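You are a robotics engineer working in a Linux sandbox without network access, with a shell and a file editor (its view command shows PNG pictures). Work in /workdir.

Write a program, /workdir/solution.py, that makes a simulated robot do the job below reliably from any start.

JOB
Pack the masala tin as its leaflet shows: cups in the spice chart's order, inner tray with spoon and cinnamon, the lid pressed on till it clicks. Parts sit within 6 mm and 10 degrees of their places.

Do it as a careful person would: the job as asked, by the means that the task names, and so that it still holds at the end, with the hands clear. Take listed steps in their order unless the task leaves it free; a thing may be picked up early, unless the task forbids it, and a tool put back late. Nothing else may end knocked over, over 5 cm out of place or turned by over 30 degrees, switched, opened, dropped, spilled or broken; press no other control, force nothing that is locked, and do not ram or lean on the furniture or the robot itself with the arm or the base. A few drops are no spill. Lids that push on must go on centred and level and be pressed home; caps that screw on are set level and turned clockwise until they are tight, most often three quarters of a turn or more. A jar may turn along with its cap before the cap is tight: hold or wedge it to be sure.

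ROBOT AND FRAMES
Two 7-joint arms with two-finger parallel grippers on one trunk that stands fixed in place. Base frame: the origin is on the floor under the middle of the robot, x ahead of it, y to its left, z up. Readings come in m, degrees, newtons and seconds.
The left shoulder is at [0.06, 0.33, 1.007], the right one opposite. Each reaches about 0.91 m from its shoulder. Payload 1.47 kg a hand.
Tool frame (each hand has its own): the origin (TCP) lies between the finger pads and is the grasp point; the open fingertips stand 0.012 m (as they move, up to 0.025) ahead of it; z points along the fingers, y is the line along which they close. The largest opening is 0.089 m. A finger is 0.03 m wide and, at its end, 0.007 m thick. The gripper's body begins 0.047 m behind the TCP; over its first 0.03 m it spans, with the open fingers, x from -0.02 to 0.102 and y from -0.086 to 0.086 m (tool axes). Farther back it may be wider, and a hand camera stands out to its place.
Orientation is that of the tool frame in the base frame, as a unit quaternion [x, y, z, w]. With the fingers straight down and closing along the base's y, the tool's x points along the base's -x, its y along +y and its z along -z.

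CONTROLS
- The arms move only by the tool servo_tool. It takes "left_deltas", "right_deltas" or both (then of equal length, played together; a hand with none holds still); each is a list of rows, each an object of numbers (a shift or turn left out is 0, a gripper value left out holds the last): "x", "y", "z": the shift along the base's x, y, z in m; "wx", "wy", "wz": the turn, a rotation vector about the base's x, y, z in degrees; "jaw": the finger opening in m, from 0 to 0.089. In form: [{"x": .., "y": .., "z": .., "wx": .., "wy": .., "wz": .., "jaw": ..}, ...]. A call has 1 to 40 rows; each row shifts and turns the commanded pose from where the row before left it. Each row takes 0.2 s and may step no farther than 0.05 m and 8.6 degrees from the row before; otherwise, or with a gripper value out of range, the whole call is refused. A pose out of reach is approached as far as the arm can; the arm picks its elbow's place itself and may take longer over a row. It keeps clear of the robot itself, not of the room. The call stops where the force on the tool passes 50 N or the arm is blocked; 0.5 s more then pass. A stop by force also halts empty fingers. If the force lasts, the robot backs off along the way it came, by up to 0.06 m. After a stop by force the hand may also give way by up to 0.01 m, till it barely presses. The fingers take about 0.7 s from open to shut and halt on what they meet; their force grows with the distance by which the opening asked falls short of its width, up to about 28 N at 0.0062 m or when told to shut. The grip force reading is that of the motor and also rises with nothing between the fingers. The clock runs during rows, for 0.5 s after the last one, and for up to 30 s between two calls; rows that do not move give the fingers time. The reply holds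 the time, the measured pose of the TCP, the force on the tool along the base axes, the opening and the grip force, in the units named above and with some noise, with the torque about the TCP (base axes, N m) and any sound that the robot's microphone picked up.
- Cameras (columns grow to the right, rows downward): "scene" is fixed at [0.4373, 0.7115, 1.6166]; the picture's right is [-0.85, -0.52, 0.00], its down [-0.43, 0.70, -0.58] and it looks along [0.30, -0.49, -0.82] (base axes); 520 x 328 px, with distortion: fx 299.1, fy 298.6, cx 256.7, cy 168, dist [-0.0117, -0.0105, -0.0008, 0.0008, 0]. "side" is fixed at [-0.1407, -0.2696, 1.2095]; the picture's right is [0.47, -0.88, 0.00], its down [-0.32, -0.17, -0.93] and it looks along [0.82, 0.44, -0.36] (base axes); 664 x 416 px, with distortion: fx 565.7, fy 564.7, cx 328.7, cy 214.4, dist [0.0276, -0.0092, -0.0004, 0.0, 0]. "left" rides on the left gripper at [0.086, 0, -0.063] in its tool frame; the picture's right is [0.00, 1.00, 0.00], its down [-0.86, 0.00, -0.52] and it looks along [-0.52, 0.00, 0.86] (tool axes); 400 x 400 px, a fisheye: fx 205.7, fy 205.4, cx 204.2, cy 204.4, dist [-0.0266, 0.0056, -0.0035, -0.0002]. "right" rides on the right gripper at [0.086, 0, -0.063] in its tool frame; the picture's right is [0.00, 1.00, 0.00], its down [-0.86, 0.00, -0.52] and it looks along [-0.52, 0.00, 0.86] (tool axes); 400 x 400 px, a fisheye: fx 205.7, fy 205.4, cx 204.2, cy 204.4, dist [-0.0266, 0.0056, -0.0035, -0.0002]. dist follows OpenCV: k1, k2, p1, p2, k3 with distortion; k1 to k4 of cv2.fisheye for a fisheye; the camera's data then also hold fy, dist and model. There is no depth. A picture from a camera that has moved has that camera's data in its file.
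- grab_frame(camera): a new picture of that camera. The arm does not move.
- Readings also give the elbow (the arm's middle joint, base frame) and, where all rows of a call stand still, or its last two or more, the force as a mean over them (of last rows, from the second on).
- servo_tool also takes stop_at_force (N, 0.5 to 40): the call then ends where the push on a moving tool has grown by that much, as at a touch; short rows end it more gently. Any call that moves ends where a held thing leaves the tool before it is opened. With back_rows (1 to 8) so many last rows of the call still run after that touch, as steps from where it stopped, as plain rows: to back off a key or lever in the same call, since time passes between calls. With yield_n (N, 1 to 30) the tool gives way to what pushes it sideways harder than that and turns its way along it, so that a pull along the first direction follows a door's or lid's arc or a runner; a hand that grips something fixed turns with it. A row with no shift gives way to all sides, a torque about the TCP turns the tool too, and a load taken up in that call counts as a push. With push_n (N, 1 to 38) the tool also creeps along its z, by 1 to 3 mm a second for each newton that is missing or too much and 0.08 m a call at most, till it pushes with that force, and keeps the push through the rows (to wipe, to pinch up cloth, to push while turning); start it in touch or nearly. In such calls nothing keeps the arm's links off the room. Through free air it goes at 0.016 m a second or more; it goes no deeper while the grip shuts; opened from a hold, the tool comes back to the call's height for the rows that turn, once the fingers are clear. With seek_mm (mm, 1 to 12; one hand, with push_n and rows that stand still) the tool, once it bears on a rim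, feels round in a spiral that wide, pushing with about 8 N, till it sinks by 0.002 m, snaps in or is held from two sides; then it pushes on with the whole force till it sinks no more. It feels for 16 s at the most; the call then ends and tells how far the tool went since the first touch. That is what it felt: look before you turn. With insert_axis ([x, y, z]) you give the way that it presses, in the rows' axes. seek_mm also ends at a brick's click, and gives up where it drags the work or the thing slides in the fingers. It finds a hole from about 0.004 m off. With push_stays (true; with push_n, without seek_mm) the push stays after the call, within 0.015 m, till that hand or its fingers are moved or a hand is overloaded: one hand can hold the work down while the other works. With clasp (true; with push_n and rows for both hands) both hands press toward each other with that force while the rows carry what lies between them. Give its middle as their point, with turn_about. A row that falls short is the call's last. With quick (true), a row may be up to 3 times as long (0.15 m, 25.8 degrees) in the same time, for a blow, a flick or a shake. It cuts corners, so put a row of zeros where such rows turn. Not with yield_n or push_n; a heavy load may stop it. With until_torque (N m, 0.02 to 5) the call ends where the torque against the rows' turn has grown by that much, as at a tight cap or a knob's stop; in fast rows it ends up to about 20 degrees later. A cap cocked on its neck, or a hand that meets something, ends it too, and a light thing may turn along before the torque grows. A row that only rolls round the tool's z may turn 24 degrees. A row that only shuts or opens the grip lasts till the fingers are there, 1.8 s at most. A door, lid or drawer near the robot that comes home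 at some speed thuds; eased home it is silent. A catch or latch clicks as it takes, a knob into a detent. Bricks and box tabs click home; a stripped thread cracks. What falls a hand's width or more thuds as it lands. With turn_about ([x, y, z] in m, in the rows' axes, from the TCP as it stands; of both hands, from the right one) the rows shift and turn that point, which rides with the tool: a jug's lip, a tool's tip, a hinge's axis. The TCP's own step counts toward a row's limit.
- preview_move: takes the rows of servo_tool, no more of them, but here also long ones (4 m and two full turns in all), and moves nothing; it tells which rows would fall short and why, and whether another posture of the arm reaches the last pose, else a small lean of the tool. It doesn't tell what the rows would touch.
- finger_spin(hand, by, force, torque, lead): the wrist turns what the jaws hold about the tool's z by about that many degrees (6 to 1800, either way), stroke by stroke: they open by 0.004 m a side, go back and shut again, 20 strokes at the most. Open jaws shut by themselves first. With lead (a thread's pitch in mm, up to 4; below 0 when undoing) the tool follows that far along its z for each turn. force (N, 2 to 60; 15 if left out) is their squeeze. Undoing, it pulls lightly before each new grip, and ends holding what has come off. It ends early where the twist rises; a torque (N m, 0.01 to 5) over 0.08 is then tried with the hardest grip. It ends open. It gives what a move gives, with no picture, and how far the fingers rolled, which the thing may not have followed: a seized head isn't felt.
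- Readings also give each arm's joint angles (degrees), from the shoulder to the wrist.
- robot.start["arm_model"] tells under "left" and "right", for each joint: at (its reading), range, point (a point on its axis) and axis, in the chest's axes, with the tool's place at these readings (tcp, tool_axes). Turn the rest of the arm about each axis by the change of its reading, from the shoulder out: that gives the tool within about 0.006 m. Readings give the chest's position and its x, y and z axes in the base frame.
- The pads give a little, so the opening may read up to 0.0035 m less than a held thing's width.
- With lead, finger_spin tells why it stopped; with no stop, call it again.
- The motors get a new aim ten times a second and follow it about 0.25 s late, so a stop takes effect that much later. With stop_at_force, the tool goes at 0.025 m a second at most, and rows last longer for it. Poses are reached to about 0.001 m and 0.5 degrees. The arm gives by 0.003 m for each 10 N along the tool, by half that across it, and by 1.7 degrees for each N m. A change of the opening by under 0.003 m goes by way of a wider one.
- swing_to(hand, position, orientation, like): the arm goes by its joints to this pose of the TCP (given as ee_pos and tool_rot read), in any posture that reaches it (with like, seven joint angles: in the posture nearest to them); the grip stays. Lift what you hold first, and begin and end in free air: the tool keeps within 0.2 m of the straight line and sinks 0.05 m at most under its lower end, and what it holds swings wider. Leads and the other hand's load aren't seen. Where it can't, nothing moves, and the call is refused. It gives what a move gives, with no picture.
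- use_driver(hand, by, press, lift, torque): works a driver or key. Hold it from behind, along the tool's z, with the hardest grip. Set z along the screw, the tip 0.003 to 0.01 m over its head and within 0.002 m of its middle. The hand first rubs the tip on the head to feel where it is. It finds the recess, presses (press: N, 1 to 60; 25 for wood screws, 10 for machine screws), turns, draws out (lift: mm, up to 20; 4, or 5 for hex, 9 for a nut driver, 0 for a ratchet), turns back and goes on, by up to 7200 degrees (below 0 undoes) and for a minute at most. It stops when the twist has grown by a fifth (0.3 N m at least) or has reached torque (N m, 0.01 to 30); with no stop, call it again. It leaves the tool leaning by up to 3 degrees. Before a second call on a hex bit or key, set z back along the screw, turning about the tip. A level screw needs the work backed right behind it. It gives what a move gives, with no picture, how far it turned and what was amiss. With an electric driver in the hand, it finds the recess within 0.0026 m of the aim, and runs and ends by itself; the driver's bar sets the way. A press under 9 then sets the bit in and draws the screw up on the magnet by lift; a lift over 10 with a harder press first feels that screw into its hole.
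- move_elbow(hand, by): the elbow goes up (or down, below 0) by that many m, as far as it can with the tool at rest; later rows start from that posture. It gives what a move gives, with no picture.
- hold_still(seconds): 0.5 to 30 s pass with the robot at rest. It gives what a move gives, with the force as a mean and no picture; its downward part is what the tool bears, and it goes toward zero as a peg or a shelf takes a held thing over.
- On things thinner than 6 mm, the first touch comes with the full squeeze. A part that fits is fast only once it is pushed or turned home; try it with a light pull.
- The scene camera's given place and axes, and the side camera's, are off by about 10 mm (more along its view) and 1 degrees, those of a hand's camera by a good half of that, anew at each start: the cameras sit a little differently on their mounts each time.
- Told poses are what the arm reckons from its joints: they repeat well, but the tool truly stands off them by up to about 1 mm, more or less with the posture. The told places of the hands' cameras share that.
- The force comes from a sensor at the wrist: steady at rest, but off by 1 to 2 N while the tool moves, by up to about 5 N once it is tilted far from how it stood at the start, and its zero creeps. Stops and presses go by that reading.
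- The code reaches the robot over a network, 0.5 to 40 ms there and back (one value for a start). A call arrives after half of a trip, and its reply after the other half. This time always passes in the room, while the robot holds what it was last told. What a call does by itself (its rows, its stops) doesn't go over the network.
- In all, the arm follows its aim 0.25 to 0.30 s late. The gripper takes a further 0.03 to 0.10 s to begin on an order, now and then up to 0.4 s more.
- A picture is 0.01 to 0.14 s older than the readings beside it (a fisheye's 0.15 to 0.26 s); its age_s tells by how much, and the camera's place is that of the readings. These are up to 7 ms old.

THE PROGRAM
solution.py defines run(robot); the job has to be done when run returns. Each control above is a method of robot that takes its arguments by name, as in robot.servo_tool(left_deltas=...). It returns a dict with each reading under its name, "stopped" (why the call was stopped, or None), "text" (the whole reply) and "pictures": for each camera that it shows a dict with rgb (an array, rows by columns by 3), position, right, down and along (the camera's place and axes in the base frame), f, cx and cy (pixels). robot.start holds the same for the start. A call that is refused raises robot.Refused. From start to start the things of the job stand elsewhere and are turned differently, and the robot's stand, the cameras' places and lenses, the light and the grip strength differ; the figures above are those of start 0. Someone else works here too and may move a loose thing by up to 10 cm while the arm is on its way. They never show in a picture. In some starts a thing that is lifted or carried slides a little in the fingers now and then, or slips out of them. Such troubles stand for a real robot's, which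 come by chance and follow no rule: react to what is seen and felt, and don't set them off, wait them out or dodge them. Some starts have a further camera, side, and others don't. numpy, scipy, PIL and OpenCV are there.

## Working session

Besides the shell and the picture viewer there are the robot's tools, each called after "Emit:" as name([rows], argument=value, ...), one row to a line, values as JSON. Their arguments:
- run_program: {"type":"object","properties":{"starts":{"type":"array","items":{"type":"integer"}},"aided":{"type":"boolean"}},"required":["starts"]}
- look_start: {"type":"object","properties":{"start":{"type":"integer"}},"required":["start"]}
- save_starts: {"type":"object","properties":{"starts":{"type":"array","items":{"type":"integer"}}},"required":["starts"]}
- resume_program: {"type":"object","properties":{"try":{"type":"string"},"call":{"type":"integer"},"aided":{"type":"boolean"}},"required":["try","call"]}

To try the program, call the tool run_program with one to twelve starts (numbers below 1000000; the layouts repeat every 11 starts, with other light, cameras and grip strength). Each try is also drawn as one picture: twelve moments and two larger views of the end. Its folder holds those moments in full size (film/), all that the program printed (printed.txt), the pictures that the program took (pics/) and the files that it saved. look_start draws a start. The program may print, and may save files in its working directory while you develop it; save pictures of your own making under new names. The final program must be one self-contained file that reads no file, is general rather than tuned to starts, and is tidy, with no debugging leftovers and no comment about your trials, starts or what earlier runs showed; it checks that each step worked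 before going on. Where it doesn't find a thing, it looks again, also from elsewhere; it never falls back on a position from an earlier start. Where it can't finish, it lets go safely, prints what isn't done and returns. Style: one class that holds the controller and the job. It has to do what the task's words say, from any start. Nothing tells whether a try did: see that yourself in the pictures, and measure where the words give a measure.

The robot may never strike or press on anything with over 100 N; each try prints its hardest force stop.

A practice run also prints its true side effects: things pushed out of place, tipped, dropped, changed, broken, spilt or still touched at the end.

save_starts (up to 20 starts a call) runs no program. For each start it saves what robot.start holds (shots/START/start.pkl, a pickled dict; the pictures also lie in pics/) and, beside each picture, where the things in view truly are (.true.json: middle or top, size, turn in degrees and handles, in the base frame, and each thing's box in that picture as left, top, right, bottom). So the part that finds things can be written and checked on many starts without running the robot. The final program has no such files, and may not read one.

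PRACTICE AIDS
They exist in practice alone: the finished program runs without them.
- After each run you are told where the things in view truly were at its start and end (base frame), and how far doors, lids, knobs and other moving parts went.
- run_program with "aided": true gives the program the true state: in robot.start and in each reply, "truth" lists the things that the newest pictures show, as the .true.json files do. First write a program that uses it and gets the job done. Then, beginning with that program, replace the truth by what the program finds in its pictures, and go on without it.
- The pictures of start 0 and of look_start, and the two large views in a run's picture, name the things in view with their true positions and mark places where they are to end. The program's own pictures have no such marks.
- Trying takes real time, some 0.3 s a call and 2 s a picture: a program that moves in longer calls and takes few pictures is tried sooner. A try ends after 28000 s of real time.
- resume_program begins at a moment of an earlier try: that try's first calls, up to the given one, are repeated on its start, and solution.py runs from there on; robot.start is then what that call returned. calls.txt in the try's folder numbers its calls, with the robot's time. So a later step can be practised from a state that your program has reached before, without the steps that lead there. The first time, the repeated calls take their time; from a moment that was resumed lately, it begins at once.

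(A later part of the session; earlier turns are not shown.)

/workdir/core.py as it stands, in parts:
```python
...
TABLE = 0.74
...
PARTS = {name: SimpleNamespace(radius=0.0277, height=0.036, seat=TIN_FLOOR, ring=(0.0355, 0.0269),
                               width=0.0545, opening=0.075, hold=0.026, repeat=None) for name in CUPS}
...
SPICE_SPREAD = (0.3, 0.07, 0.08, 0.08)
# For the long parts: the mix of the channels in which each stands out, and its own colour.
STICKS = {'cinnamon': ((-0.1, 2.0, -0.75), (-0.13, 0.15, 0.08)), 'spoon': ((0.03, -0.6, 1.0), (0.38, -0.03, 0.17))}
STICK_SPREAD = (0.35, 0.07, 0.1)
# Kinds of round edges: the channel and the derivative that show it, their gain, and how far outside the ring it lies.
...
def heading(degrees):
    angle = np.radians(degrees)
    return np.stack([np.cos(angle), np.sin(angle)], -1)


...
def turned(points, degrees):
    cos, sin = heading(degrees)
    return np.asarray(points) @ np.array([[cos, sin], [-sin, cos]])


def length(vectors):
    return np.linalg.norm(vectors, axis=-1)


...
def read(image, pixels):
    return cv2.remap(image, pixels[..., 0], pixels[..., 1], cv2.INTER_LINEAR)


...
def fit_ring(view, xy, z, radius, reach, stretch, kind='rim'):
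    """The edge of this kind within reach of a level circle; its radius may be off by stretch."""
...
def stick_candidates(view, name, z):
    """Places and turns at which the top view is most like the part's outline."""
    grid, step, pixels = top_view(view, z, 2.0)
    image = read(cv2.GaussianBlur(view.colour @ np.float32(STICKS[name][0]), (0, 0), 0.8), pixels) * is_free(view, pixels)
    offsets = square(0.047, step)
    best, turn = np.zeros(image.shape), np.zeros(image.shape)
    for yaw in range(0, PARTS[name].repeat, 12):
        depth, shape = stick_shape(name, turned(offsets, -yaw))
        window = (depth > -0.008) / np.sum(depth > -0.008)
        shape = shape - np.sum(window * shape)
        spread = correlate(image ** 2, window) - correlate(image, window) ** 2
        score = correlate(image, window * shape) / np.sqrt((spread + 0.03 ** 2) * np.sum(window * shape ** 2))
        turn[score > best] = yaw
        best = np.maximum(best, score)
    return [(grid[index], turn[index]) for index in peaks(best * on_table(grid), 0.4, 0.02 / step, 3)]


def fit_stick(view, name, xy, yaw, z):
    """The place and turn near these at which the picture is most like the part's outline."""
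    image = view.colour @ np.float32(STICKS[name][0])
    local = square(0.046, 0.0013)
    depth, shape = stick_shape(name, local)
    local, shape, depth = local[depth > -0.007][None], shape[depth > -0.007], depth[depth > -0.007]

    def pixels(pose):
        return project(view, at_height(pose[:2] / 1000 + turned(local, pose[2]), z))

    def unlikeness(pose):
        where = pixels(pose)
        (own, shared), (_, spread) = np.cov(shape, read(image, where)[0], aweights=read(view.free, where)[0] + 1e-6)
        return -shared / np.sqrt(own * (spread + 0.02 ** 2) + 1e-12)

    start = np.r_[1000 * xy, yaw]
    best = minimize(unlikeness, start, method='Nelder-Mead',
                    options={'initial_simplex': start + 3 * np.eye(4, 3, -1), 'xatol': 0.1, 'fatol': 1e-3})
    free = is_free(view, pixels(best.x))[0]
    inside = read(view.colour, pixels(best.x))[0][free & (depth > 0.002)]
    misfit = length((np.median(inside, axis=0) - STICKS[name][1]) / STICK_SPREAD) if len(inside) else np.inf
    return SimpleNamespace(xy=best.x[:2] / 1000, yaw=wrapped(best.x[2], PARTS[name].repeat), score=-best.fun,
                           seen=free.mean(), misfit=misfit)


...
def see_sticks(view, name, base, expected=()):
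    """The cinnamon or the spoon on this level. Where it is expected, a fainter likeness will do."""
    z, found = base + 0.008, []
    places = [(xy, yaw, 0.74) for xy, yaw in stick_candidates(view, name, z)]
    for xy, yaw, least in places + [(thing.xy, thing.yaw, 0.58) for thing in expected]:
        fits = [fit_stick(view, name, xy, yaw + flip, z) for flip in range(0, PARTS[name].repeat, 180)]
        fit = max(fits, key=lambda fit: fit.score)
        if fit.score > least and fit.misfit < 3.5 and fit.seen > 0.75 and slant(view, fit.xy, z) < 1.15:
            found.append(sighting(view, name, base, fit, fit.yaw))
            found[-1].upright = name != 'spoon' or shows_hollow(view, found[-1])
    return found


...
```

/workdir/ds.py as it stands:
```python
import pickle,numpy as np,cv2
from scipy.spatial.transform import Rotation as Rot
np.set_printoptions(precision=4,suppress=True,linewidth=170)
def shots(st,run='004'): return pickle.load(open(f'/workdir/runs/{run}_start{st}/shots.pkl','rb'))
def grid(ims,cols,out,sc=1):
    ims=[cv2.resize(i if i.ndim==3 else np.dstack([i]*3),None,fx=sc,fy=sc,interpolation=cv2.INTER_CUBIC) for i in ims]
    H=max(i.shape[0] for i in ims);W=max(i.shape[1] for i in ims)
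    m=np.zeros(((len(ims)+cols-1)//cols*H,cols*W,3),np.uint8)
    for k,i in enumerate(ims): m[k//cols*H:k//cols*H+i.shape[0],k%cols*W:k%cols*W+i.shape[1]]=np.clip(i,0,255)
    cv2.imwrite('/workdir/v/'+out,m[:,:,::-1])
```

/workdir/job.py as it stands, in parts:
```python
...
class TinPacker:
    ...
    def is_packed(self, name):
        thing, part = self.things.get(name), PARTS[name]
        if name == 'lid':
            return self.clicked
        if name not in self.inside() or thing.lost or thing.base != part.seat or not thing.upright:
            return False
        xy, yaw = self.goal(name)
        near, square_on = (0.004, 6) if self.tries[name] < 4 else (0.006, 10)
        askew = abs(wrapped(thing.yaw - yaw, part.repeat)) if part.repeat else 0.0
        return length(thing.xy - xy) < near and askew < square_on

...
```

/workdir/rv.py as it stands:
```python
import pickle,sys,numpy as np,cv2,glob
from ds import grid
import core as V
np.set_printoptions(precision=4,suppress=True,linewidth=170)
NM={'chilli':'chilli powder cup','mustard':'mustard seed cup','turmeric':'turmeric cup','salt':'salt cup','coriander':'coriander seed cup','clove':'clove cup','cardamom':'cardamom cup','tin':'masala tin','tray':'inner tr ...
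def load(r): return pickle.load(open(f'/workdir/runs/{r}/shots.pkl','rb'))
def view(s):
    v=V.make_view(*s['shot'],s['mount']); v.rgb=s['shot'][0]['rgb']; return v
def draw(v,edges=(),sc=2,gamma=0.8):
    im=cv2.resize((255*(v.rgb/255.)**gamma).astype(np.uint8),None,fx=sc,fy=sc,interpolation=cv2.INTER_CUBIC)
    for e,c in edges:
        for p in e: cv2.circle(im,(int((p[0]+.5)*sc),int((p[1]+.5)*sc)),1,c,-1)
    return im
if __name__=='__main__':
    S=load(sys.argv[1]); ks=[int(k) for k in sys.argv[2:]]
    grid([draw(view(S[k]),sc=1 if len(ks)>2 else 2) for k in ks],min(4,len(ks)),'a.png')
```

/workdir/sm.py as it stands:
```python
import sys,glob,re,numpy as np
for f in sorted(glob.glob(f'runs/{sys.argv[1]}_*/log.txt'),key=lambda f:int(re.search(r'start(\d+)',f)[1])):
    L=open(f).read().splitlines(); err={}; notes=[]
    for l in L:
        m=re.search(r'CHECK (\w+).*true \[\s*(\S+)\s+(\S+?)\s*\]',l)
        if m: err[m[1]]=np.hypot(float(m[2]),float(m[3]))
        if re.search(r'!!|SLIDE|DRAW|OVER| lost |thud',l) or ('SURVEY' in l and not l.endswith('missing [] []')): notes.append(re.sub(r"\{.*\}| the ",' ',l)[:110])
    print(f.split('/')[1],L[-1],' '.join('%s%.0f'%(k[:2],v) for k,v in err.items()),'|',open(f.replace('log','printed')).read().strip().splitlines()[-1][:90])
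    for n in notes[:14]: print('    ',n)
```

Emit:
run_program(starts=[10,21,23,24,26,28,29,31], aided=true)

```text
start 10: the program ran to its end; ended at 599 s after 293 calls; force stops 0; side effects: none; picture: runs/018_start10/film.png
truly, at the start (base frame, m): masala tin middle [0.735, 0.16, 0.771], turned -104.0 degrees; salt cup middle [0.558, -0.11, 0.758], turned -99.0 degrees; turmeric cup middle [0.591, 0.4, 0.758], turned -102.0 degrees; mustard seed cup middle [0.57, 0.3, 0.758], turned -84.0 degrees; chilli powder cup middle [0.566, 0.063, 0.758], turned -93.0 degrees; cardamom cup middle [0.573, 0.515, 0.758], turned -94.0 degrees; clove cup middle [0.548, -0.218, 0.758], turned -87.0 degrees; coriander seed cup middle [0.779, 0.538, 0.758], turned -92.0 degrees; inner tray middle [0.754, 0.387, 0.749], turned -81.0 degrees; spice spoon middle [0.725, -0.226, 0.745], turned -60.0 degrees; cinnamon stick middle [0.576, -0.307, 0.746], turned -90.0 degrees; masala tin lid middle [0.77, -0.076, 0.759], turned -88.0 degrees
truly, at the end (base frame, m): masala tin middle [0.734, 0.161, 0.771], turned -104.0 degrees; salt cup middle [0.734, 0.161, 0.762], turned -73.0 degrees; turmeric cup middle [0.793, 0.161, 0.762], turned -106.0 degrees; mustard seed cup middle [0.762, 0.212, 0.762], turned -18.0 degrees; chilli powder cup middle [0.706, 0.211, 0.762], turned -127.0 degrees; cardamom cup middle [0.676, 0.161, 0.762], turned -109.0 degrees; clove cup middle [0.704, 0.11, 0.762], turned 27.0 degrees; coriander seed cup middle [0.762, 0.109, 0.762], turned -169.0 degrees; inner tray middle [0.734, 0.161, 0.789], turned -90.0 degrees; spice spoon middle [0.734, 0.201, 0.788], turned -89.0 degrees; cinnamon stick middle [0.731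, 0.119, 0.789], turned -90.0 degrees; masala tin lid middle [0.734, 0.161, 0.81], turned -73.0 degrees; masala leaflet middle [0.991, 0.324, 0.873], turned -85.0 degrees
Taking it up anew: the clove slipped out of the fingers.
Taking it up anew: the clove slipped out of the fingers.
Taking it up anew: the tray slipped out of the fingers.
Taking it up anew: the tray slipped out of the fingers.
Taking it up anew: the fingers missed the cinnamon.
The tin is packed and its lid has clicked.

start 21: the program ran to its end; ended at 511 s after 238 calls; force stops 0; side effects: none; picture: runs/018_start21/film.png
truly, at the start (base frame, m): masala tin middle [0.735, 0.16, 0.771], turned -104.0 degrees; salt cup middle [0.558, -0.11, 0.758], turned -99.0 degrees; turmeric cup middle [0.591, 0.4, 0.758], turned -102.0 degrees; mustard seed cup middle [0.57, 0.3, 0.758], turned -84.0 degrees; chilli powder cup middle [0.566, 0.063, 0.758], turned -93.0 degrees; cardamom cup middle [0.573, 0.515, 0.758], turned -94.0 degrees; clove cup middle [0.548, -0.218, 0.758], turned -87.0 degrees; coriander seed cup middle [0.779, 0.538, 0.758], turned -92.0 degrees; inner tray middle [0.754, 0.387, 0.749], turned -81.0 degrees; spice spoon middle [0.725, -0.226, 0.745], turned -60.0 degrees; cinnamon stick middle [0.576, -0.307, 0.746], turned -90.0 degrees; masala tin lid middle [0.77, -0.076, 0.759], turned -88.0 degrees
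truly, at the end (base frame, m): masala tin middle [0.736, 0.16, 0.771], turned -103.0 degrees; salt cup middle [0.736, 0.159, 0.762], turned -74.0 degrees; turmeric cup middle [0.796, 0.16, 0.762], turned -104.0 degrees; mustard seed cup middle [0.764, 0.211, 0.762], turned -17.0 degrees; chilli powder cup middle [0.708, 0.212, 0.762], turned -126.0 degrees; cardamom cup middle [0.679, 0.16, 0.762], turned -109.0 degrees; clove cup middle [0.706, 0.109, 0.762], turned 24.0 degrees; coriander seed cup middle [0.766, 0.11, 0.762], turned -168.0 degrees; inner tray middle [0.736, 0.16, 0.789], turned -90.0 degrees; spice spoon middle [0.734, 0.2, 0.788], turned -90.0 degrees; cinnamon stick middle [0.732, 0.117, 0.789], turned -89.0 degrees; masala tin lid middle [0.736, 0.16, 0.81], turned -72.0 degrees; masala leaflet middle [0.991, 0.324, 0.873], turned -85.0 degrees
The tin is packed and its lid has clicked.

start 23: the program ran to its end; ended at 521 s after 246 calls; force stops 0; side effects: none; picture: runs/018_start23/film.png
truly, at the start (base frame, m): masala tin middle [0.702, 0.151, 0.771], turned -83.0 degrees; salt cup middle [0.583, -0.11, 0.758], turned -105.0 degrees; turmeric cup middle [0.611, 0.403, 0.758], turned -102.0 degrees; mustard seed cup middle [0.561, 0.317, 0.758], turned -100.0 degrees; chilli powder cup middle [0.601, -0.008, 0.758], turned -105.0 degrees; cardamom cup middle [0.602, 0.515, 0.758], turned -78.0 degrees; clove cup middle [0.564, -0.241, 0.758], turned -98.0 degrees; coriander seed cup middle [0.758, 0.531, 0.758], turned -107.0 degrees; inner tray middle [0.789, 0.376, 0.749], turned -79.0 degrees; spice spoon middle [0.73, -0.234, 0.745], turned -103.0 degrees; cinnamon stick middle [0.75, -0.306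, 0.746], turned -105.0 degrees; masala tin lid middle [0.777, -0.083, 0.759], turned -94.0 degrees
truly, at the end (base frame, m): masala tin middle [0.703, 0.15, 0.771], turned -83.0 degrees; salt cup middle [0.702, 0.15, 0.762], turned -85.0 degrees; turmeric cup middle [0.759, 0.149, 0.762], turned -106.0 degrees; mustard seed cup middle [0.731, 0.201, 0.762], turned -41.0 degrees; chilli powder cup middle [0.673, 0.2, 0.762], turned -132.0 degrees; cardamom cup middle [0.644, 0.149, 0.762], turned -98.0 degrees; clove cup middle [0.673, 0.1, 0.762], turned 25.0 degrees; coriander seed cup middle [0.73, 0.099, 0.762], turned 178.0 degrees; inner tray middle [0.703, 0.149, 0.789], turned -90.0 degrees; spice spoon middle [0.703, 0.19, 0.788], turned -90.0 degrees; cinnamon stick middle [0.702, 0.106, 0.789], turned -89.0 degrees; masala tin lid middle [0.703, 0.15, 0.81], turned -75.0 degrees
Taking it up anew: the clove lies otherwise than planned for.
Taking it up anew: the clove lies otherwise than planned for.
The tin is packed and its lid has clicked.

start 24: the program ran to its end; ended at 526 s after 247 calls; force stops 0; side effects: none; picture: runs/018_start24/film.png
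truly, at the start (base frame, m): masala tin middle [0.754, 0.168, 0.771], turned -89.0 degrees; salt cup middle [0.65, -0.11, 0.758], turned -111.0 degrees; turmeric cup middle [0.581, 0.428, 0.758], turned -73.0 degrees; mustard seed cup middle [0.55, 0.339, 0.758], turned -79.0 degrees; chilli powder cup middle [0.598, 0.06, 0.758], turned -59.0 degrees; cardamom cup middle [0.602, 0.552, 0.758], turned -114.0 degrees; clove cup middle [0.565, -0.202, 0.758], turned -98.0 degrees; coriander seed cup middle [0.693, 0.519, 0.758], turned -80.0 degrees; inner tray middle [0.743, 0.362, 0.749], turned -90.0 degrees; spice spoon middle [0.655, -0.221, 0.745], turned -120.0 degrees; cinnamon stick middle [0.629, -0.303, 0.746], turned -83.0 degrees; masala tin lid middle [0.802, -0.074, 0.759], turned -86.0 degrees
truly, at the end (base frame, m): masala tin middle [0.754, 0.168, 0.771], turned -89.0 degrees; salt cup middle [0.753, 0.17, 0.762], turned -82.0 degrees; turmeric cup middle [0.811, 0.168, 0.762], turned -83.0 degrees; mustard seed cup middle [0.784, 0.218, 0.762], turned -19.0 degrees; chilli powder cup middle [0.726, 0.218, 0.762], turned -96.0 degrees; cardamom cup middle [0.696, 0.168, 0.762], turned -139.0 degrees; clove cup middle [0.726, 0.118, 0.762], turned 4.0 degrees; coriander seed cup middle [0.782, 0.118, 0.762], turned -159.0 degrees; inner tray middle [0.755, 0.169, 0.789], turned -90.0 degrees; spice spoon middle [0.756, 0.211, 0.788], turned -90.0 degrees; cinnamon stick middle [0.753, 0.125, 0.789], turned -90.0 degrees; masala tin lid middle [0.754, 0.168, 0.81], turned -56.0 degrees
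Taking it up anew: the clove lies otherwise than planned for.
Taking it up anew: the clove lies otherwise than planned for.
The tin is packed and its lid has clicked.

start 26: the program ran to its end; ended at 533 s after 258 calls; force stops 0; side effects: none; picture: runs/018_start26/film.png
truly, at the start (base frame, m): masala tin middle [0.688, 0.145, 0.771], turned -77.0 degrees; salt cup middle [0.594, -0.14, 0.758], turned -69.0 degrees; turmeric cup middle [0.578, 0.389, 0.758], turned -91.0 degrees; mustard seed cup middle [0.562, 0.306, 0.758], turned -90.0 degrees; chilli powder cup middle [0.574, -0.035, 0.758], turned -77.0 degrees; cardamom cup middle [0.558, 0.501, 0.758], turned -112.0 degrees; clove cup middle [0.599, -0.269, 0.758], turned -68.0 degrees; coriander seed cup middle [0.656, 0.561, 0.758], turned -111.0 degrees; inner tray middle [0.755, 0.377, 0.749], turned -91.0 degrees; spice spoon middle [0.73, -0.23, 0.745], turned -92.0 degrees; cinnamon stick middle [0.757, -0.316, 0.746], turned -101.0 degrees; masala tin lid middle [0.761, -0.091, 0.759], turned -88.0 degrees
truly, at the end (base frame, m): masala tin middle [0.688, 0.144, 0.771], turned -77.0 degrees; salt cup middle [0.687, 0.142, 0.762], turned -48.0 degrees; turmeric cup middle [0.745, 0.142, 0.762], turned -101.0 degrees; mustard seed cup middle [0.716, 0.193, 0.762], turned -47.0 degrees; chilli powder cup middle [0.659, 0.194, 0.762], turned -117.0 degrees; cardamom cup middle [0.629, 0.143, 0.762], turned -132.0 degrees; clove cup middle [0.658, 0.093, 0.762], turned 54.0 degrees; coriander seed cup middle [0.716, 0.092, 0.762], turned 167.0 degrees; inner tray middle [0.689, 0.142, 0.789], turned -89.0 degrees; spice spoon middle [0.688, 0.184, 0.788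], turned -89.0 degrees; cinnamon stick middle [0.688, 0.101, 0.789], turned -89.0 degrees; masala tin lid middle [0.688, 0.144, 0.81], turned -74.0 degrees
Taking it up anew: the fingers missed the chilli.
The tin is packed and its lid has clicked.

start 28: the program ran to its end; ended at 583 s after 279 calls; force stops 0; side effects: none; picture: runs/018_start28/film.png
truly, at the start (base frame, m): masala tin middle [0.69, 0.134, 0.771], turned -73.0 degrees; salt cup middle [0.594, -0.125, 0.758], turned -105.0 degrees; turmeric cup middle [0.633, 0.415, 0.758], turned -100.0 degrees; mustard seed cup middle [0.555, 0.303, 0.758], turned -79.0 degrees; chilli powder cup middle [0.573, -0.04, 0.758], turned -81.0 degrees; cardamom cup middle [0.586, 0.555, 0.758], turned -64.0 degrees; clove cup middle [0.581, -0.249, 0.758], turned -61.0 degrees; coriander seed cup middle [0.691, 0.579, 0.758], turned -65.0 degrees; inner tray middle [0.774, 0.376, 0.749], turned -95.0 degrees; spice spoon middle [0.727, -0.233, 0.745], turned -102.0 degrees; cinnamon stick middle [0.703, -0.324, 0.746], turned -89.0 degrees; masala tin lid middle [0.775, -0.09, 0.759], turned -90.0 degrees
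truly, at the end (base frame, m): masala tin middle [0.692, 0.135, 0.771], turned -73.0 degrees; salt cup middle [0.692, 0.134, 0.762], turned -85.0 degrees; turmeric cup middle [0.749, 0.135, 0.762], turned -108.0 degrees; mustard seed cup middle [0.721, 0.184, 0.762], turned -12.0 degrees; chilli powder cup middle [0.661, 0.185, 0.762], turned -121.0 degrees; cardamom cup middle [0.633, 0.135, 0.762], turned -86.0 degrees; clove cup middle [0.661, 0.085, 0.762], turned 60.0 degrees; coriander seed cup middle [0.719, 0.085, 0.762], turned -145.0 degrees; inner tray middle [0.692, 0.137, 0.789], turned -90.0 degrees; spice spoon middle [0.69, 0.18, 0.788], turned -89.0 degrees; cinnamon stick middle [0.69, 0.097, 0.789], turned -89.0 degrees; masala tin lid middle [0.692, 0.135, 0.81], turned -76.0 degrees
Taking it up anew: the chilli slipped out of the fingers.
Taking it up anew: the clove slipped out of the fingers.
Taking it up anew: the spoon lies otherwise than planned for.
The tin is packed and its lid has clicked.

start 29: the program ran to its end; ended at 591 s after 277 calls; force stops 0; side effects: none; picture: runs/018_start29/film.png
truly, at the start (base frame, m): masala tin middle [0.748, 0.141, 0.771], turned -82.0 degrees; salt cup middle [0.548, -0.15, 0.758], turned -83.0 degrees; turmeric cup middle [0.563, 0.407, 0.758], turned -107.0 degrees; mustard seed cup middle [0.592, 0.297, 0.758], turned -64.0 degrees; chilli powder cup middle [0.571, 0.069, 0.758], turned -86.0 degrees; cardamom cup middle [0.569, 0.513, 0.758], turned -104.0 degrees; clove cup middle [0.637, -0.138, 0.758], turned -73.0 degrees; coriander seed cup middle [0.707, 0.58, 0.758], turned -124.0 degrees; inner tray middle [0.782, 0.35, 0.749], turned -88.0 degrees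; spice spoon middle [0.639, -0.234, 0.745], turned -96.0 degrees; cinnamon stick middle [0.771, -0.228, 0.746], turned -100.0 degrees; masala tin lid middle [0.795, -0.093, 0.759], turned -88.0 degrees
truly, at the end (base frame, m): masala tin middle [0.748, 0.14, 0.771], turned -82.0 degrees; salt cup middle [0.747, 0.138, 0.762], turned -49.0 degrees; turmeric cup middle [0.805, 0.139, 0.762], turned -113.0 degrees; mustard seed cup middle [0.776, 0.19, 0.762], turned -11.0 degrees; chilli powder cup middle [0.719, 0.191, 0.762], turned -119.0 degrees; cardamom cup middle [0.69, 0.141, 0.762], turned -72.0 degrees; clove cup middle [0.718, 0.09, 0.762], turned -172.0 degrees; coriander seed cup middle [0.776, 0.089, 0.762], turned 159.0 degrees; inner tray middle [0.749, 0.139, 0.789], turned -91.0 degrees; spice spoon middle [0.749, 0.181, 0.788], turned -91.0 degrees; cinnamon stick middle [0.747, 0.098, 0.789], turned -90.0 degrees; masala tin lid middle [0.748, 0.14, 0.81], turned -60.0 degrees
Taking it up anew: the clove slipped out of the fingers.
Taking it up anew: the cardamom slipped out of the fingers.
Taking it up anew: the spoon lies otherwise than planned for.
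The tin is packed and its lid has clicked.

start 31: the program ran to its end; ended at 564 s after 262 calls; force stops 0; side effects: none; picture: runs/018_start31/film.png
truly, at the start (base frame, m): masala tin middle [0.732, 0.152, 0.771], turned -80.0 degrees; salt cup middle [0.592, -0.129, 0.758], turned -96.0 degrees; turmeric cup middle [0.588, 0.424, 0.758], turned -111.0 degrees; mustard seed cup middle [0.578, 0.282, 0.758], turned -96.0 degrees; chilli powder cup middle [0.573, -0.011, 0.758], turned -74.0 degrees; cardamom cup middle [0.579, 0.548, 0.758], turned -123.0 degrees; clove cup middle [0.621, -0.241, 0.758], turned -94.0 degrees; coriander seed cup middle [0.685, 0.52, 0.758], turned -72.0 degrees; inner tray middle [0.733, 0.359, 0.749], turned -90.0 degrees; spice spoon middle [0.752, -0.228, 0.745], turned -79.0 degrees; cinnamon stick middle [0.721, -0.296, 0.746], turned -85.0 degrees; masala tin lid middle [0.783, -0.085, 0.759], turned -96.0 degrees
truly, at the end (base frame, m): masala tin middle [0.734, 0.151, 0.771], turned -80.0 degrees; salt cup middle [0.733, 0.15, 0.762], turned -70.0 degrees; turmeric cup middle [0.792, 0.15, 0.762], turned -119.0 degrees; mustard seed cup middle [0.763, 0.202, 0.762], turned -30.0 degrees; chilli powder cup middle [0.704, 0.202, 0.762], turned -100.0 degrees; cardamom cup middle [0.676, 0.15, 0.762], turned -142.0 degrees; clove cup middle [0.705, 0.101, 0.762], turned 22.0 degrees; coriander seed cup middle [0.761, 0.1, 0.762], turned -149.0 degrees; inner tray middle [0.734, 0.15, 0.789], turned -89.0 degrees; spice spoon middle [0.732, 0.191, 0.788], turned -88.0 degrees; cinnamon stick middle [0.732, 0.107, 0.789], turned -88.0 degrees; masala tin lid middle [0.734, 0.151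, 0.81], turned -69.0 degrees
The tin is packed and its lid has clicked.
```

```bash
cd /workdir && python3 sm.py 018; grep -n "moved\|slipped\|left the tool" runs/018_start10/log.txt runs/018_start2[389]/log.txt | cut -c6-200
```

```text
018_start10 [293 t599] END cpu 71 ch2 mu2 tu2 sa0 co2 cl1 ca0 tr1 ci3 sp2 | The tin is packed and its lid has clicked.
     [129 t274] !! clove slipped out of fingers
     [139 t290] !! clove slipped out of fingers
     [182 t372] !! tray slipped out of fingers
     [193 t389] !! tray slipped out of fingers
     [231 t468] !! fingers missed cinnamon
018_start21 [238 t511] END cpu 58 ch0 mu2 tu0 sa0 co0 cl1 ca0 tr1 ci4 sp2 | The tin is packed and its lid has clicked.
018_start23 [246 t521] END cpu 60 ch1 mu1 tu2 sa1 co3 cl1 ca2 tr0 ci1 sp2 | The tin is packed and its lid has clicked.
     [109 t228] !! clove lies otherwise than planned for
     [111 t231] !! clove lies otherwise than planned for
     [141 t293] SLIDE salt
018_start24 [247 t526] END cpu 60 ch1 mu1 tu0 sa2 co1 cl0 ca2 tr1 ci2 sp2 | The tin is packed and its lid has clicked.
     [22 t37] SURVEY   missing [] [('cinnamon', [3.0, 1.0]), ('spoon', [3.0, 0.0])]
     [111 t233] !! clove lies otherwise than planned for
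     [114 t241] !! clove lies otherwise than planned for
018_start26 [258 t533] END cpu 61 ch0 mu1 tu2 sa2 co3 cl2 ca3 tr1 ci1 sp2 | The tin is packed and its lid has clicked.
     [32 t82] !! fingers missed chilli
018_start28 [279 t583] END cpu 66 ch2 mu0 tu0 sa1 co3 cl2 ca2 tr0 ci4 sp3 | The tin is packed and its lid has clicked.
     [32 t85] !! chilli slipped out of fingers
     [66 t147] SLIDE mustard
     [143 t303] !! clove slipped out of fingers
     [262 t546] PICK spoon left yaw 3 tilt 0 room 10 OVER [0.689, 0.179]
     [264 t550] !! spoon lies otherwise than planned for
018_start29 [277 t591] END cpu 70 ch2 mu2 tu1 sa3 co2 cl3 ca2 tr1 ci2 sp2 | The tin is packed and its lid has clicked.
     [116 t246] !! clove slipped out of fingers
     [156 t332] !! cardamom slipped out of fingers
     [222 t463] !! spoon lies otherwise than planned for
018_start31 [262 t564] END cpu 59 ch1 mu1 tu2 sa1 co1 cl1 ca2 tr2 ci2 sp2 | The tin is packed and its lid has clicked.
     [22 t36] SURVEY   missing [] [('salt', [2.0, -2.0]), ('spoon', [4.0, -0.0])]
     [73 t161] SLIDE mustard
018_start10/log.txt:22:[124 t264]   ~moved clove [0.548, -0.218, 0.758] -> [0.621, 0.001, 0.758] yaw -87.0 -70.0 tilt 0
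018_start10/log.txt:23:[128 t270]   stop row 8 (left hand): the held thing left the tool; the command /9  [0.6207, 0.0013, 0.8573] [0.2, 0.1, 0.9] gap 0.0 foot 0.8098
018_start10/log.txt:24:[129 t274] !! the clove slipped out of the fingers
018_start10/log.txt:26:[131 t276]   ~moved clove [0.621, 0.001, 0.758] -> [0.611, -0.017, 0.758] yaw -70.0 -67.0 tilt 0
018_start10/log.txt:28:[138 t286]   stop row 9 (left hand): the held thing left the tool; the command /9  [0.6104, -0.016, 0.8637] [0.3, 0.1, -0.2] gap 0.0 foot 0.8162
018_start10/log.txt:29:[139 t290] !! the clove slipped out of the fingers
018_start10/log.txt:31:[141 t292]   ~moved clove [0.611, -0.017, 0.758] -> [0.593, -0.045, 0.758] yaw -67.0 -64.0 tilt 0
018_start10/log.txt:40:[181 t368]   stop row 9 (left hand): the held thing left the tool; the command /9  [0.7516, 0.3876, 0.841] [0.2, 0.2, -0.2] gap 0.0 foot 0.8104
018_start10/log.txt:41:[182 t372] !! the tray slipped out of the fingers
018_start10/log.txt:44:[192 t386]   stop row 8 (left hand): the held thing left the tool; the command /9  [0.7491, 0.3873, 0.8278] [-0.2, 0.3, -1.1] gap 0.0 foot 0.7972
018_start10/log.txt:45:[193 t389] !! the tray slipped out of the fingers
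018_start10/log.txt:55:[227 t457]   ~moved cinnamon [0.576, -0.307, 0.746] -> [0.618, 0.001, 0.746] yaw -90.0 -90.0 tilt 0
018_start10/log.txt:58:[234 t471]   ~moved cinnamon [0.618, 0.001, 0.746] -> [0.566, 0.082, 0.746] yaw -90.0 -91.0 tilt 0
018_start10/log.txt:65:[267 t541]   ~moved spoon [0.725, -0.226, 0.745] -> [0.622, 0.0, 0.745] yaw -60.0 -90.0 tilt 0
018_start23/log.txt:19:[109 t228]   ~moved clove [0.564, -0.241, 0.758] -> [0.545, -0.326, 0.758] yaw -98.0 -101.0 tilt 0
018_start23/log.txt:22:[111 t231]   ~moved clove [0.545, -0.326, 0.758] -> [0.543, -0.336, 0.758] yaw -101.0 -101.0 tilt 0
018_start23/log.txt:28:[126 t264]   ~moved clove [0.543, -0.336, 0.758] -> [0.62, 0.001, 0.758] yaw -101.0 -71.0 tilt 0
018_start23/log.txt:44:[193 t403]   ~moved cinnamon [0.75, -0.306, 0.746] -> [0.62, 0.0, 0.746] yaw -105.0 -90.0 tilt 0
018_start23/log.txt:51:[220 t464]   ~moved spoon [0.73, -0.234, 0.745] -> [0.621, 0.0, 0.745] yaw -103.0 -90.0 tilt 0
018_start28/log.txt:4:[31 t80]   stop row 13 (left hand): the held thing left the tool; the comman /13  [0.6074, 0.1593, 0.8638] [0.3, 0.3, -0.5] gap 0.0 foot 0.8163
018_start28/log.txt:5:[32 t85] !! the chilli slipped out of the fingers
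018_start28/log.txt:7:[34 t87]   ~moved chilli [0.573, -0.04, 0.758] -> [0.579, 0.09, 0.758] yaw -81.0 -55.0 tilt 0
018_start28/log.txt:30:[138 t292]   ~moved clove [0.581, -0.249, 0.758] -> [0.602, -0.021, 0.758] yaw -61.0 -42.0 tilt 0
018_start28/log.txt:31:[142 t298]   stop row 9 (left hand): the held thing left the tool; the command /9  [0.6011, -0.0198, 0.8638] [0.4, 0.3, 0.2] gap 0.0 foot 0.8163
018_start28/log.txt:32:[143 t303] !! the clove slipped out of the fingers
018_start28/log.txt:34:[145 t304]   ~moved clove [0.602, -0.021, 0.758] -> [0.599, -0.029, 0.758] yaw -42.0 -30.0 tilt 0
018_start28/log.txt:53:[221 t457]   ~moved cinnamon [0.703, -0.324, 0.746] -> [0.6, -0.021, 0.746] yaw -89.0 -91.0 tilt 0
018_start28/log.txt:60:[250 t521]   ~moved spoon [0.727, -0.233, 0.745] -> [0.602, -0.021, 0.745] yaw -102.0 -90.0 tilt 0
018_start29/log.txt:19:[115 t242]   stop row 8 (left hand): the held thing left the tool; the command /17  [0.6516, -0.008, 0.8625] [-0.2, 0.1, 0.4] gap 0.0 foot 0.8153
018_start29/log.txt:20:[116 t246] !! the clove slipped out of the fingers
018_start29/log.txt:22:[118 t248]   ~moved clove [0.637, -0.138, 0.758] -> [0.651, -0.229, 0.758] yaw -73.0 75.0 tilt 0
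018_start29/log.txt:23:[118 t248]   ~moved spoon [0.639, -0.234, 0.745] -> [0.63, -0.282, 0.745] yaw -96.0 -62.0 tilt 0
018_start29/log.txt:28:[134 t287]   ~moved clove [0.651, -0.229, 0.758] -> [0.62, 0.001, 0.758] yaw 75.0 96.0 tilt 0
018_start29/log.txt:32:[155 t328]   stop row 11 (left hand): the held thing left the tool; the comman /21  [0.6136, 0.3454, 0.8636] [-0.7, -0.2, 0.2] gap 0.0 foot 0.8161
018_start29/log.txt:33:[156 t332] !! the cardamom slipped out of the fingers
018_start29/log.txt:35:[158 t334]   ~moved cardamom [0.569, 0.513, 0.758] -> [0.621, 0.389, 0.758] yaw -104.0 -64.0 tilt 0
018_start29/log.txt:47:[204 t428]   ~moved cinnamon [0.771, -0.228, 0.746] -> [0.618, 0.0, 0.746] yaw -100.0 -90.0 tilt 0
018_start29/log.txt:56:[236 t499]   ~moved spoon [0.63, -0.282, 0.745] -> [0.621, 0.0, 0.745] yaw -62.0 -90.0 tilt 0
018_start29/log.txt:63:[265 t564]   ~moved lid [0.795, -0.093, 0.759] -> [0.62, -0.02, 0.759] yaw -88.0 -76.0 tilt 0
```

View /workdir/runs/018_start10/film.png

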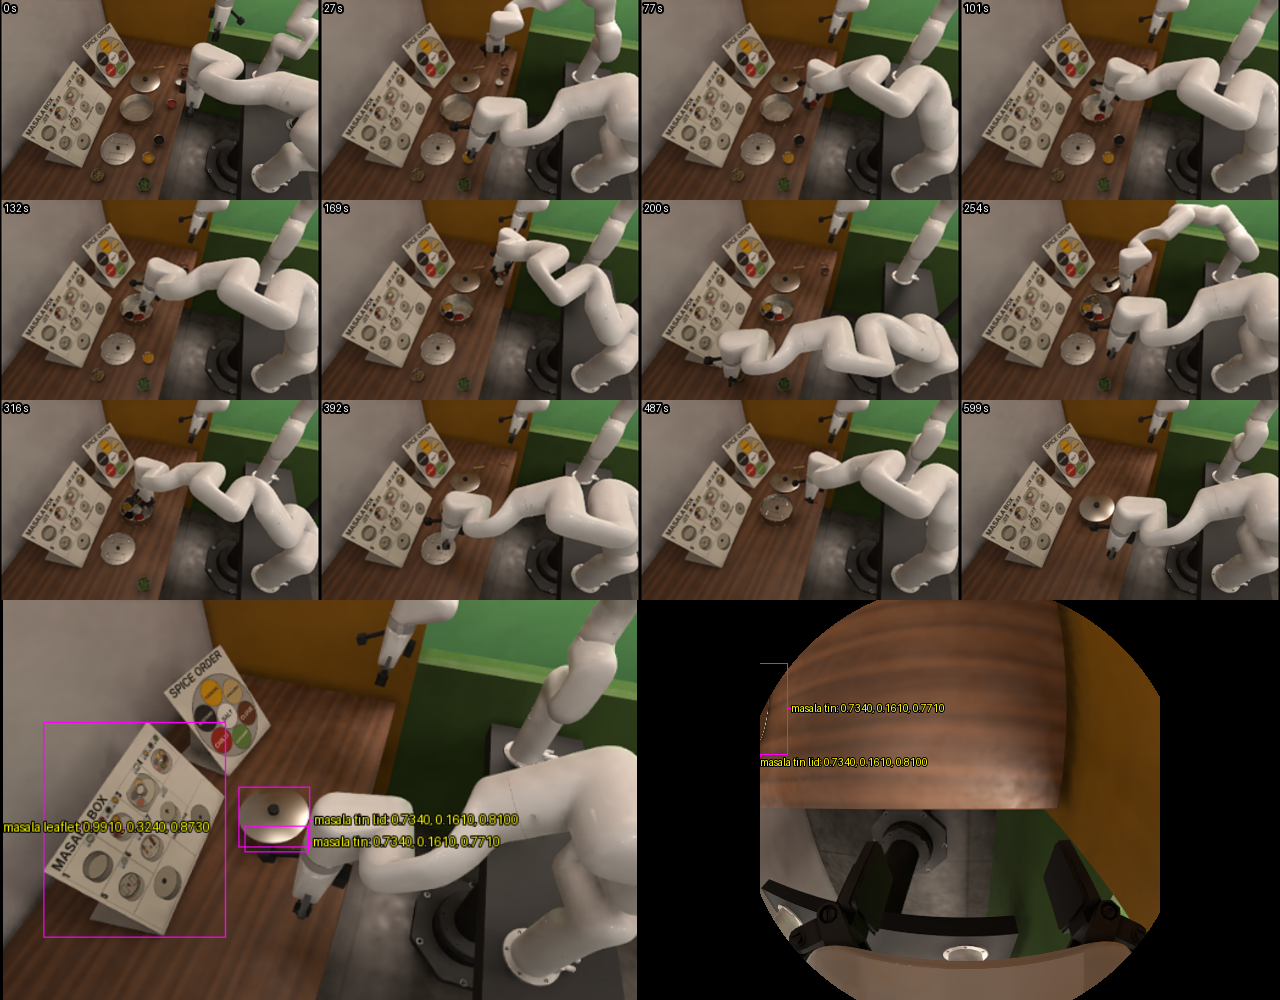

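```bash
cd /workdir && cat > e11.py <<'E'
from rv import *
from core import *
import glob,re
rows={}
for f in sorted(glob.glob('runs/01[48]*/shots.pkl')):
    r=f.split('/')[1]; S=load(r); log=open(f.replace('shots.pkl','log.txt')).read()
    te=np.array([[float(a),float(b)] for a,b in re.findall(r'tinerr \[\s*(\S+)\s+(\S+?)\s*\]',log)]).mean(0)/1e3
    for k,s in enumerate(S):
        if s['held'] or s['shot'][1]!='left' or 'survey' in s['where']: continue
        v=None
        for n in STICKS:
            t=s['T'][n]; c=np.array(t['centre'][:2])+te; base=TABLE if t['centre'][2]<0.76 else PARTS[n].seat
            tcp=s['shot'][2]
            kind='pick' if 'pick' in s['where'] and length(tcp[:2]-c)<0.025 and base==TABLE else 'check' if 'check' in s['where'] and base!=TABLE else None
            if not kind: continue
            v=v or view(s); o=[]
            for z in (0.002,0.005,0.008):
                g=fit_stick(v,n,c,t['yaw']+90,base+z); o.append([*(turned(g.xy-c,-t['yaw']-90)*1e3),g.score])
            h=fit_ring(v,g.xy+0.025*heading(g.yaw),base+0.0105,0.012,0.002,0.0003).score if n=='spoon' else 0
            rows.setdefault((n,kind),[]).append((o,h))
for key,v in rows.items():
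    o=np.array([a for a,_ in v]); print(key,len(v),'mean',o.mean(0).round(2).tolist(),'sd',o.std(0)[:,:2].round(1).tolist(),np.sort([h for _,h in v]).round(2) if key[0]=='spoon' else '')
E
OMP_NUM_THREADS=1 python3 e11.py
```

```text
('cinnamon', 'pick') 14 mean [[0.62, 0.43, 0.81], [1.28, 0.43, 0.84], [2.13, 0.46, 0.86]] sd [[0.6, 0.6], [0.4, 0.6], [0.4, 0.6]] 
('cinnamon', 'check') 26 mean [[1.14, -1.66, 0.95], [1.05, -0.95, 0.96], [0.99, -0.24, 0.97]] sd [[0.5, 0.5], [0.5, 0.5], [0.5, 0.5]] 
('spoon', 'pick') 14 mean [[-1.99, 0.42, 0.85], [-0.78, 0.42, 0.87], [0.39, 0.41, 0.88]] sd [[0.6, 0.6], [0.4, 0.6], [0.5, 0.6]] [0.99 0.99 0.99 0.99 0.99 0.99 0.99 0.99 0.99 1.   1.   1.   1.   1.  ]
('spoon', 'check') 13 mean [[2.0, 1.39, 0.93], [1.61, 0.71, 0.93], [1.3, 0.03, 0.94]] sd [[0.5, 0.4], [0.4, 0.4], [0.4, 0.4]] [0.55 0.55 0.65 0.67 0.74 0.81 0.82 0.84 0.86 0.9  0.91 0.91 0.92]
```

Emit:
resume_program(try="014_start10", call=27, aided=true)

```text
start 10: the program ran to its end; ended at 611 s after 278 calls; force stops 0; side effects: none; picture: runs/019_start10/film.png
truly, at the start (base frame, m): masala tin middle [0.735, 0.16, 0.771], turned -104.0 degrees; salt cup middle [0.558, -0.11, 0.758], turned -99.0 degrees; turmeric cup middle [0.591, 0.4, 0.758], turned -102.0 degrees; mustard seed cup middle [0.57, 0.3, 0.758], turned -84.0 degrees; chilli powder cup middle [0.566, 0.063, 0.758], turned -93.0 degrees; cardamom cup middle [0.573, 0.515, 0.758], turned -94.0 degrees; clove cup middle [0.548, -0.218, 0.758], turned -87.0 degrees; coriander seed cup middle [0.779, 0.538, 0.758], turned -92.0 degrees; inner tray middle [0.754, 0.387, 0.749], turned -81.0 degrees; spice spoon middle [0.725, -0.226, 0.745], turned -60.0 degrees; cinnamon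 stick middle [0.576, -0.307, 0.746], turned -90.0 degrees; masala tin lid middle [0.77, -0.076, 0.759], turned -88.0 degrees
truly, at the end (base frame, m): masala tin middle [0.763, 0.151, 0.771], turned -105.0 degrees; salt cup middle [0.765, 0.152, 0.762], turned -157.0 degrees; turmeric cup middle [0.822, 0.152, 0.762], turned -103.0 degrees; mustard seed cup middle [0.792, 0.201, 0.762], turned -11.0 degrees; chilli powder cup middle [0.735, 0.198, 0.762], turned -124.0 degrees; cardamom cup middle [0.704, 0.151, 0.762], turned -110.0 degrees; clove cup middle [0.734, 0.105, 0.762], turned 25.0 degrees; coriander seed cup middle [0.79, 0.099, 0.762], turned -165.0 degrees; inner tray middle [0.763, 0.15, 0.789], turned -95.0 degrees; spice spoon middle [0.768, 0.19, 0.788], turned -96.0 degrees; cinnamon stick middle [0.758, 0.107, 0.789], turned -96.0 degrees; masala tin lid middle [0.763, 0.151, 0.81], turned -72.0 degrees; masala leaflet middle [0.991, 0.324, 0.873], turned -85.0 degrees
Taking it up anew: the salt slipped out of the fingers.
Taking it up anew: the salt slipped out of the fingers.
Taking it up anew: the cinnamon slipped out of the fingers.
Taking it up anew: the spoon slipped out of the fingers.
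The tin is packed and its lid has clicked.
```

```bash
cd /workdir && cut -c1-190 runs/019_start10/log.txt | grep -v "hold \|stop row.*F was"
```

```text
[22 t91] SURVEY {'left': [-4.3, -5.4, -2.0, -0.2, 0.1, 0.4], 'right': [-0.4, 5.8, 4.2, 0.4, -0.3, 0.2]} missing [] []
[22 t91] SEARCH tin
[25 t119] DRAW [0.802, 0.153]
[30 t130] SEARCH tin
[32 t132]   ~moved tin [0.802, 0.152, 0.771] -> [0.761, 0.152, 0.771] yaw -103.0 -105.0 tilt 0
[32 t132] PICK chilli left yaw -28 tilt 0 room 41  [0.565, 0.064]
[49 t164] CHECK chilli #13  s0.97 [ 0.1 -1.6] yaw 0 aimed [0. 0.] true [-0.3 -0.8] 0.762 0 -36.0 tinerr [-0.5  0.3]
[49 t164] PICK mustard left yaw -3 tilt 24 room 23  [0.57, 0.3]
[65 t195] CHECK mustard #16  s0.99 [ 0.9 -0.6] yaw 0 aimed [0. 0.] true [0.2 0.2] 0.762 0 79.0 tinerr [-0.6  0.4]
[65 t195] PICK turmeric left yaw 8 tilt 18 room 33  [0.591, 0.4]
[81 t225] CHECK turmeric #19  s0.98 [-0.7  0. ] yaw 0 aimed [0. 0.] true [0.5 0. ] 0.762 0 -13.0 tinerr [0.1 0.5]
[81 t225] PICK salt left yaw -42 tilt 6 room 37  [0.558, -0.111]
[88 t237]   stop row 11 (left hand): the held thing left the tool; the comman /18  [0.6291, 0.0533, 0.8639] [0.1, -1.5, 1.0] gap 0.0 foot 0.8165
[89 t242] !! the salt slipped out of the fingers
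[89 t242] SEARCH salt
[91 t243]   ~moved salt [0.558, -0.11, 0.758] -> [0.636, -0.021, 0.758] yaw -99.0 -175.0 tilt 0
[91 t243] PICK salt left yaw -31 tilt 6 room 35  [0.636, -0.022]
[97 t252]   stop row 9 (left hand): the held thing left the tool; the command /9  [0.6335, -0.0194, 0.8624] [-0.1, 0.2, -0.1] gap 0.0 foot 0.8150
[98 t256] !! the salt slipped out of the fingers
[98 t256] SEARCH salt
[100 t258]   ~moved salt [0.636, -0.021, 0.758] -> [0.653, 0.004, 0.758] yaw -175.0 -172.0 tilt 0
[100 t258] PICK salt left yaw -29 tilt 6 room 14  [0.654, 0.004]
[118 t287] CHECK salt #26  s0.66 [ 1.4 -0.8] yaw 0 aimed [ 0.2 -0.5] true [ 1. -1.] 0.762 0 -68.0 tinerr [-0.4  0.1]
[118 t287] PICK coriander left yaw 16 tilt 18 room 17  [0.78, 0.538]
[135 t320] CHECK coriander #29  s0.93 [-1.8 -0.6] yaw 0 aimed [ 0.2 -0.3] true [-0.8 -2.2] 0.762 0 -75.0 tinerr [-0.7  0.3]
[135 t320] PICK clove right yaw 13 tilt 0 room 27  [0.547, -0.219]
[144 t337] PUTDOWN
[148 t349] PICK clove left yaw -30 tilt 10 room 38  [0.621, 0.0]
[151 t355]   ~moved clove [0.548, -0.218, 0.758] -> [0.621, 0.001, 0.758] yaw -87.0 -70.0 tilt 0
[166 t386] CHECK clove #33  s0.96 [0.4 2.9] yaw 0 aimed [-0.8  0. ] true [0.7 2.8] 0.762 0 115.0 tinerr [-0.4  0.3]
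[166 t386] PICK cardamom left yaw 20 tilt 0 room 67  [0.572, 0.515]
[184 t419] CHECK cardamom #36  s0.94 [-0.4  0.3] yaw 0 aimed [-0.8  1. ] true [-1.5  0. ] 0.762 0 -20.0 tinerr [-1.1  0.4]
[184 t419] PICK tray left yaw 8 tilt 6 room 83  [0.753, 0.388]
[201 t452] CHECK tray #39  s0.93 [-0.2 -0.7] yaw -6 true [-1. -1.] 0.789 0 -6.0 tinerr [-0.7  0.1]
[201 t452] PICK cinnamon right yaw -0 tilt 0 room 63  [0.577, -0.308]
[208 t466] PUTDOWN
[210 t470]   stop row 14 (right hand): the held thing left the tool; the comma /22  [0.6209, 0.0012, 0.7952] [0.2, 0.4, 0.2] gap 0.0 foot 0.7687
[211 t475] !! the cinnamon slipped out of the fingers
[211 t475] SEARCH cinnamon
[215 t483]   ~moved cinnamon [0.576, -0.307, 0.746] -> [0.619, 0.001, 0.746] yaw -90.0 -90.0 tilt 0
[215 t483] PICK cinnamon left yaw 0 tilt 8 room 30  [0.62, 0.002]
[231 t513] CHECK cinnamon #44  s0.97 [ 0.2 -1.6] yaw -6 true [-0.8 -1.4] 0.789 0 -6.0 tinerr [-0.7 -0.1]
[231 t513] PICK spoon right yaw 31 tilt 0 room 21  [0.727, -0.227]
[239 t531] PUTDOWN
[241 t535]   stop row 10 (right hand): the held thing left the tool; the comma /22  [0.6155, 0.0011, 0.8138] [-0.5, 0.5, -0.3] gap 0.0 foot 0.7873
[242 t539] !! the spoon slipped out of the fingers
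[242 t539] SEARCH spoon
[246 t547]   ~moved spoon [0.725, -0.226, 0.745] -> [0.612, -0.006, 0.745] yaw -60.0 -97.0 tilt 0
[246 t547] PICK spoon left yaw -7 tilt 4 room 41  [0.613, -0.005]
[262 t578] CHECK spoon #49  s0.94 [ 2.3 -2.1] yaw -5 true [ 0.8 -1.9] 0.788 0 -6.0 tinerr [-1.   0.3]
[262 t578] PICK lid left yaw -30 tilt 26 room 56  [0.77, -0.077]
[273 t600]   stop None /10 ['heard: snap'] [0.7522, 0.1547, 0.8411] [-8.3, 2.6, 18.0] gap 0.0295 foot 0.7910
[278 t611] END cpu 59
```

```bash
cd /workdir && python3 - <<'E'
def rep(a,b):
    global s
    assert s.count(a)==1,(s.count(a),a); s=s.replace(a,b)
s=open('core.py').read()
rep("""# For the long parts: the mix of the channels in which each stands out, and its own colour.
STICKS = {'cinnamon': ((-0.1, 2.0, -0.75), (-0.13, 0.15, 0.08)), 'spoon': ((0.03, -0.6, 1.0), (0.38, -0.03, 0.17))}
""","""# For the long parts: the mix of the channels in which each stands out, its own colour, and its outline's height.
STICKS = {'cinnamon': SimpleNamespace(mix=(-0.1, 2.0, -0.75), colour=(-0.13, 0.15, 0.08), level=0.005),
          'spoon': SimpleNamespace(mix=(0.03, -0.6, 1.0), colour=(0.38, -0.03, 0.17), level=0.008)}
""")
s=s.replace("STICKS[name][0]","STICKS[name].mix").replace("STICKS[name][1]","STICKS[name].colour")
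rep("z, found = base + 0.008, []","z, found = base + STICKS[name].level, []")
open('core.py','w').write(s)
s=open('job.py').read()
rep("near, square_on = (0.004, 6) if self.tries[name] < 4 else (0.006, 10)","near, square_on = (0.004, 3 if name == 'tray' else 6) if self.tries[name] < 4 else (0.006, 10)")
open('job.py','w').write(s)
E
cat core.py job.py > solution.py && python3 -c "import solution" && awk 'length>120' solution.py | wc -l; python3 -m pyflakes solution.py 2>&1 | head
```

```text
8
python3.13: No module named pyflakes
```

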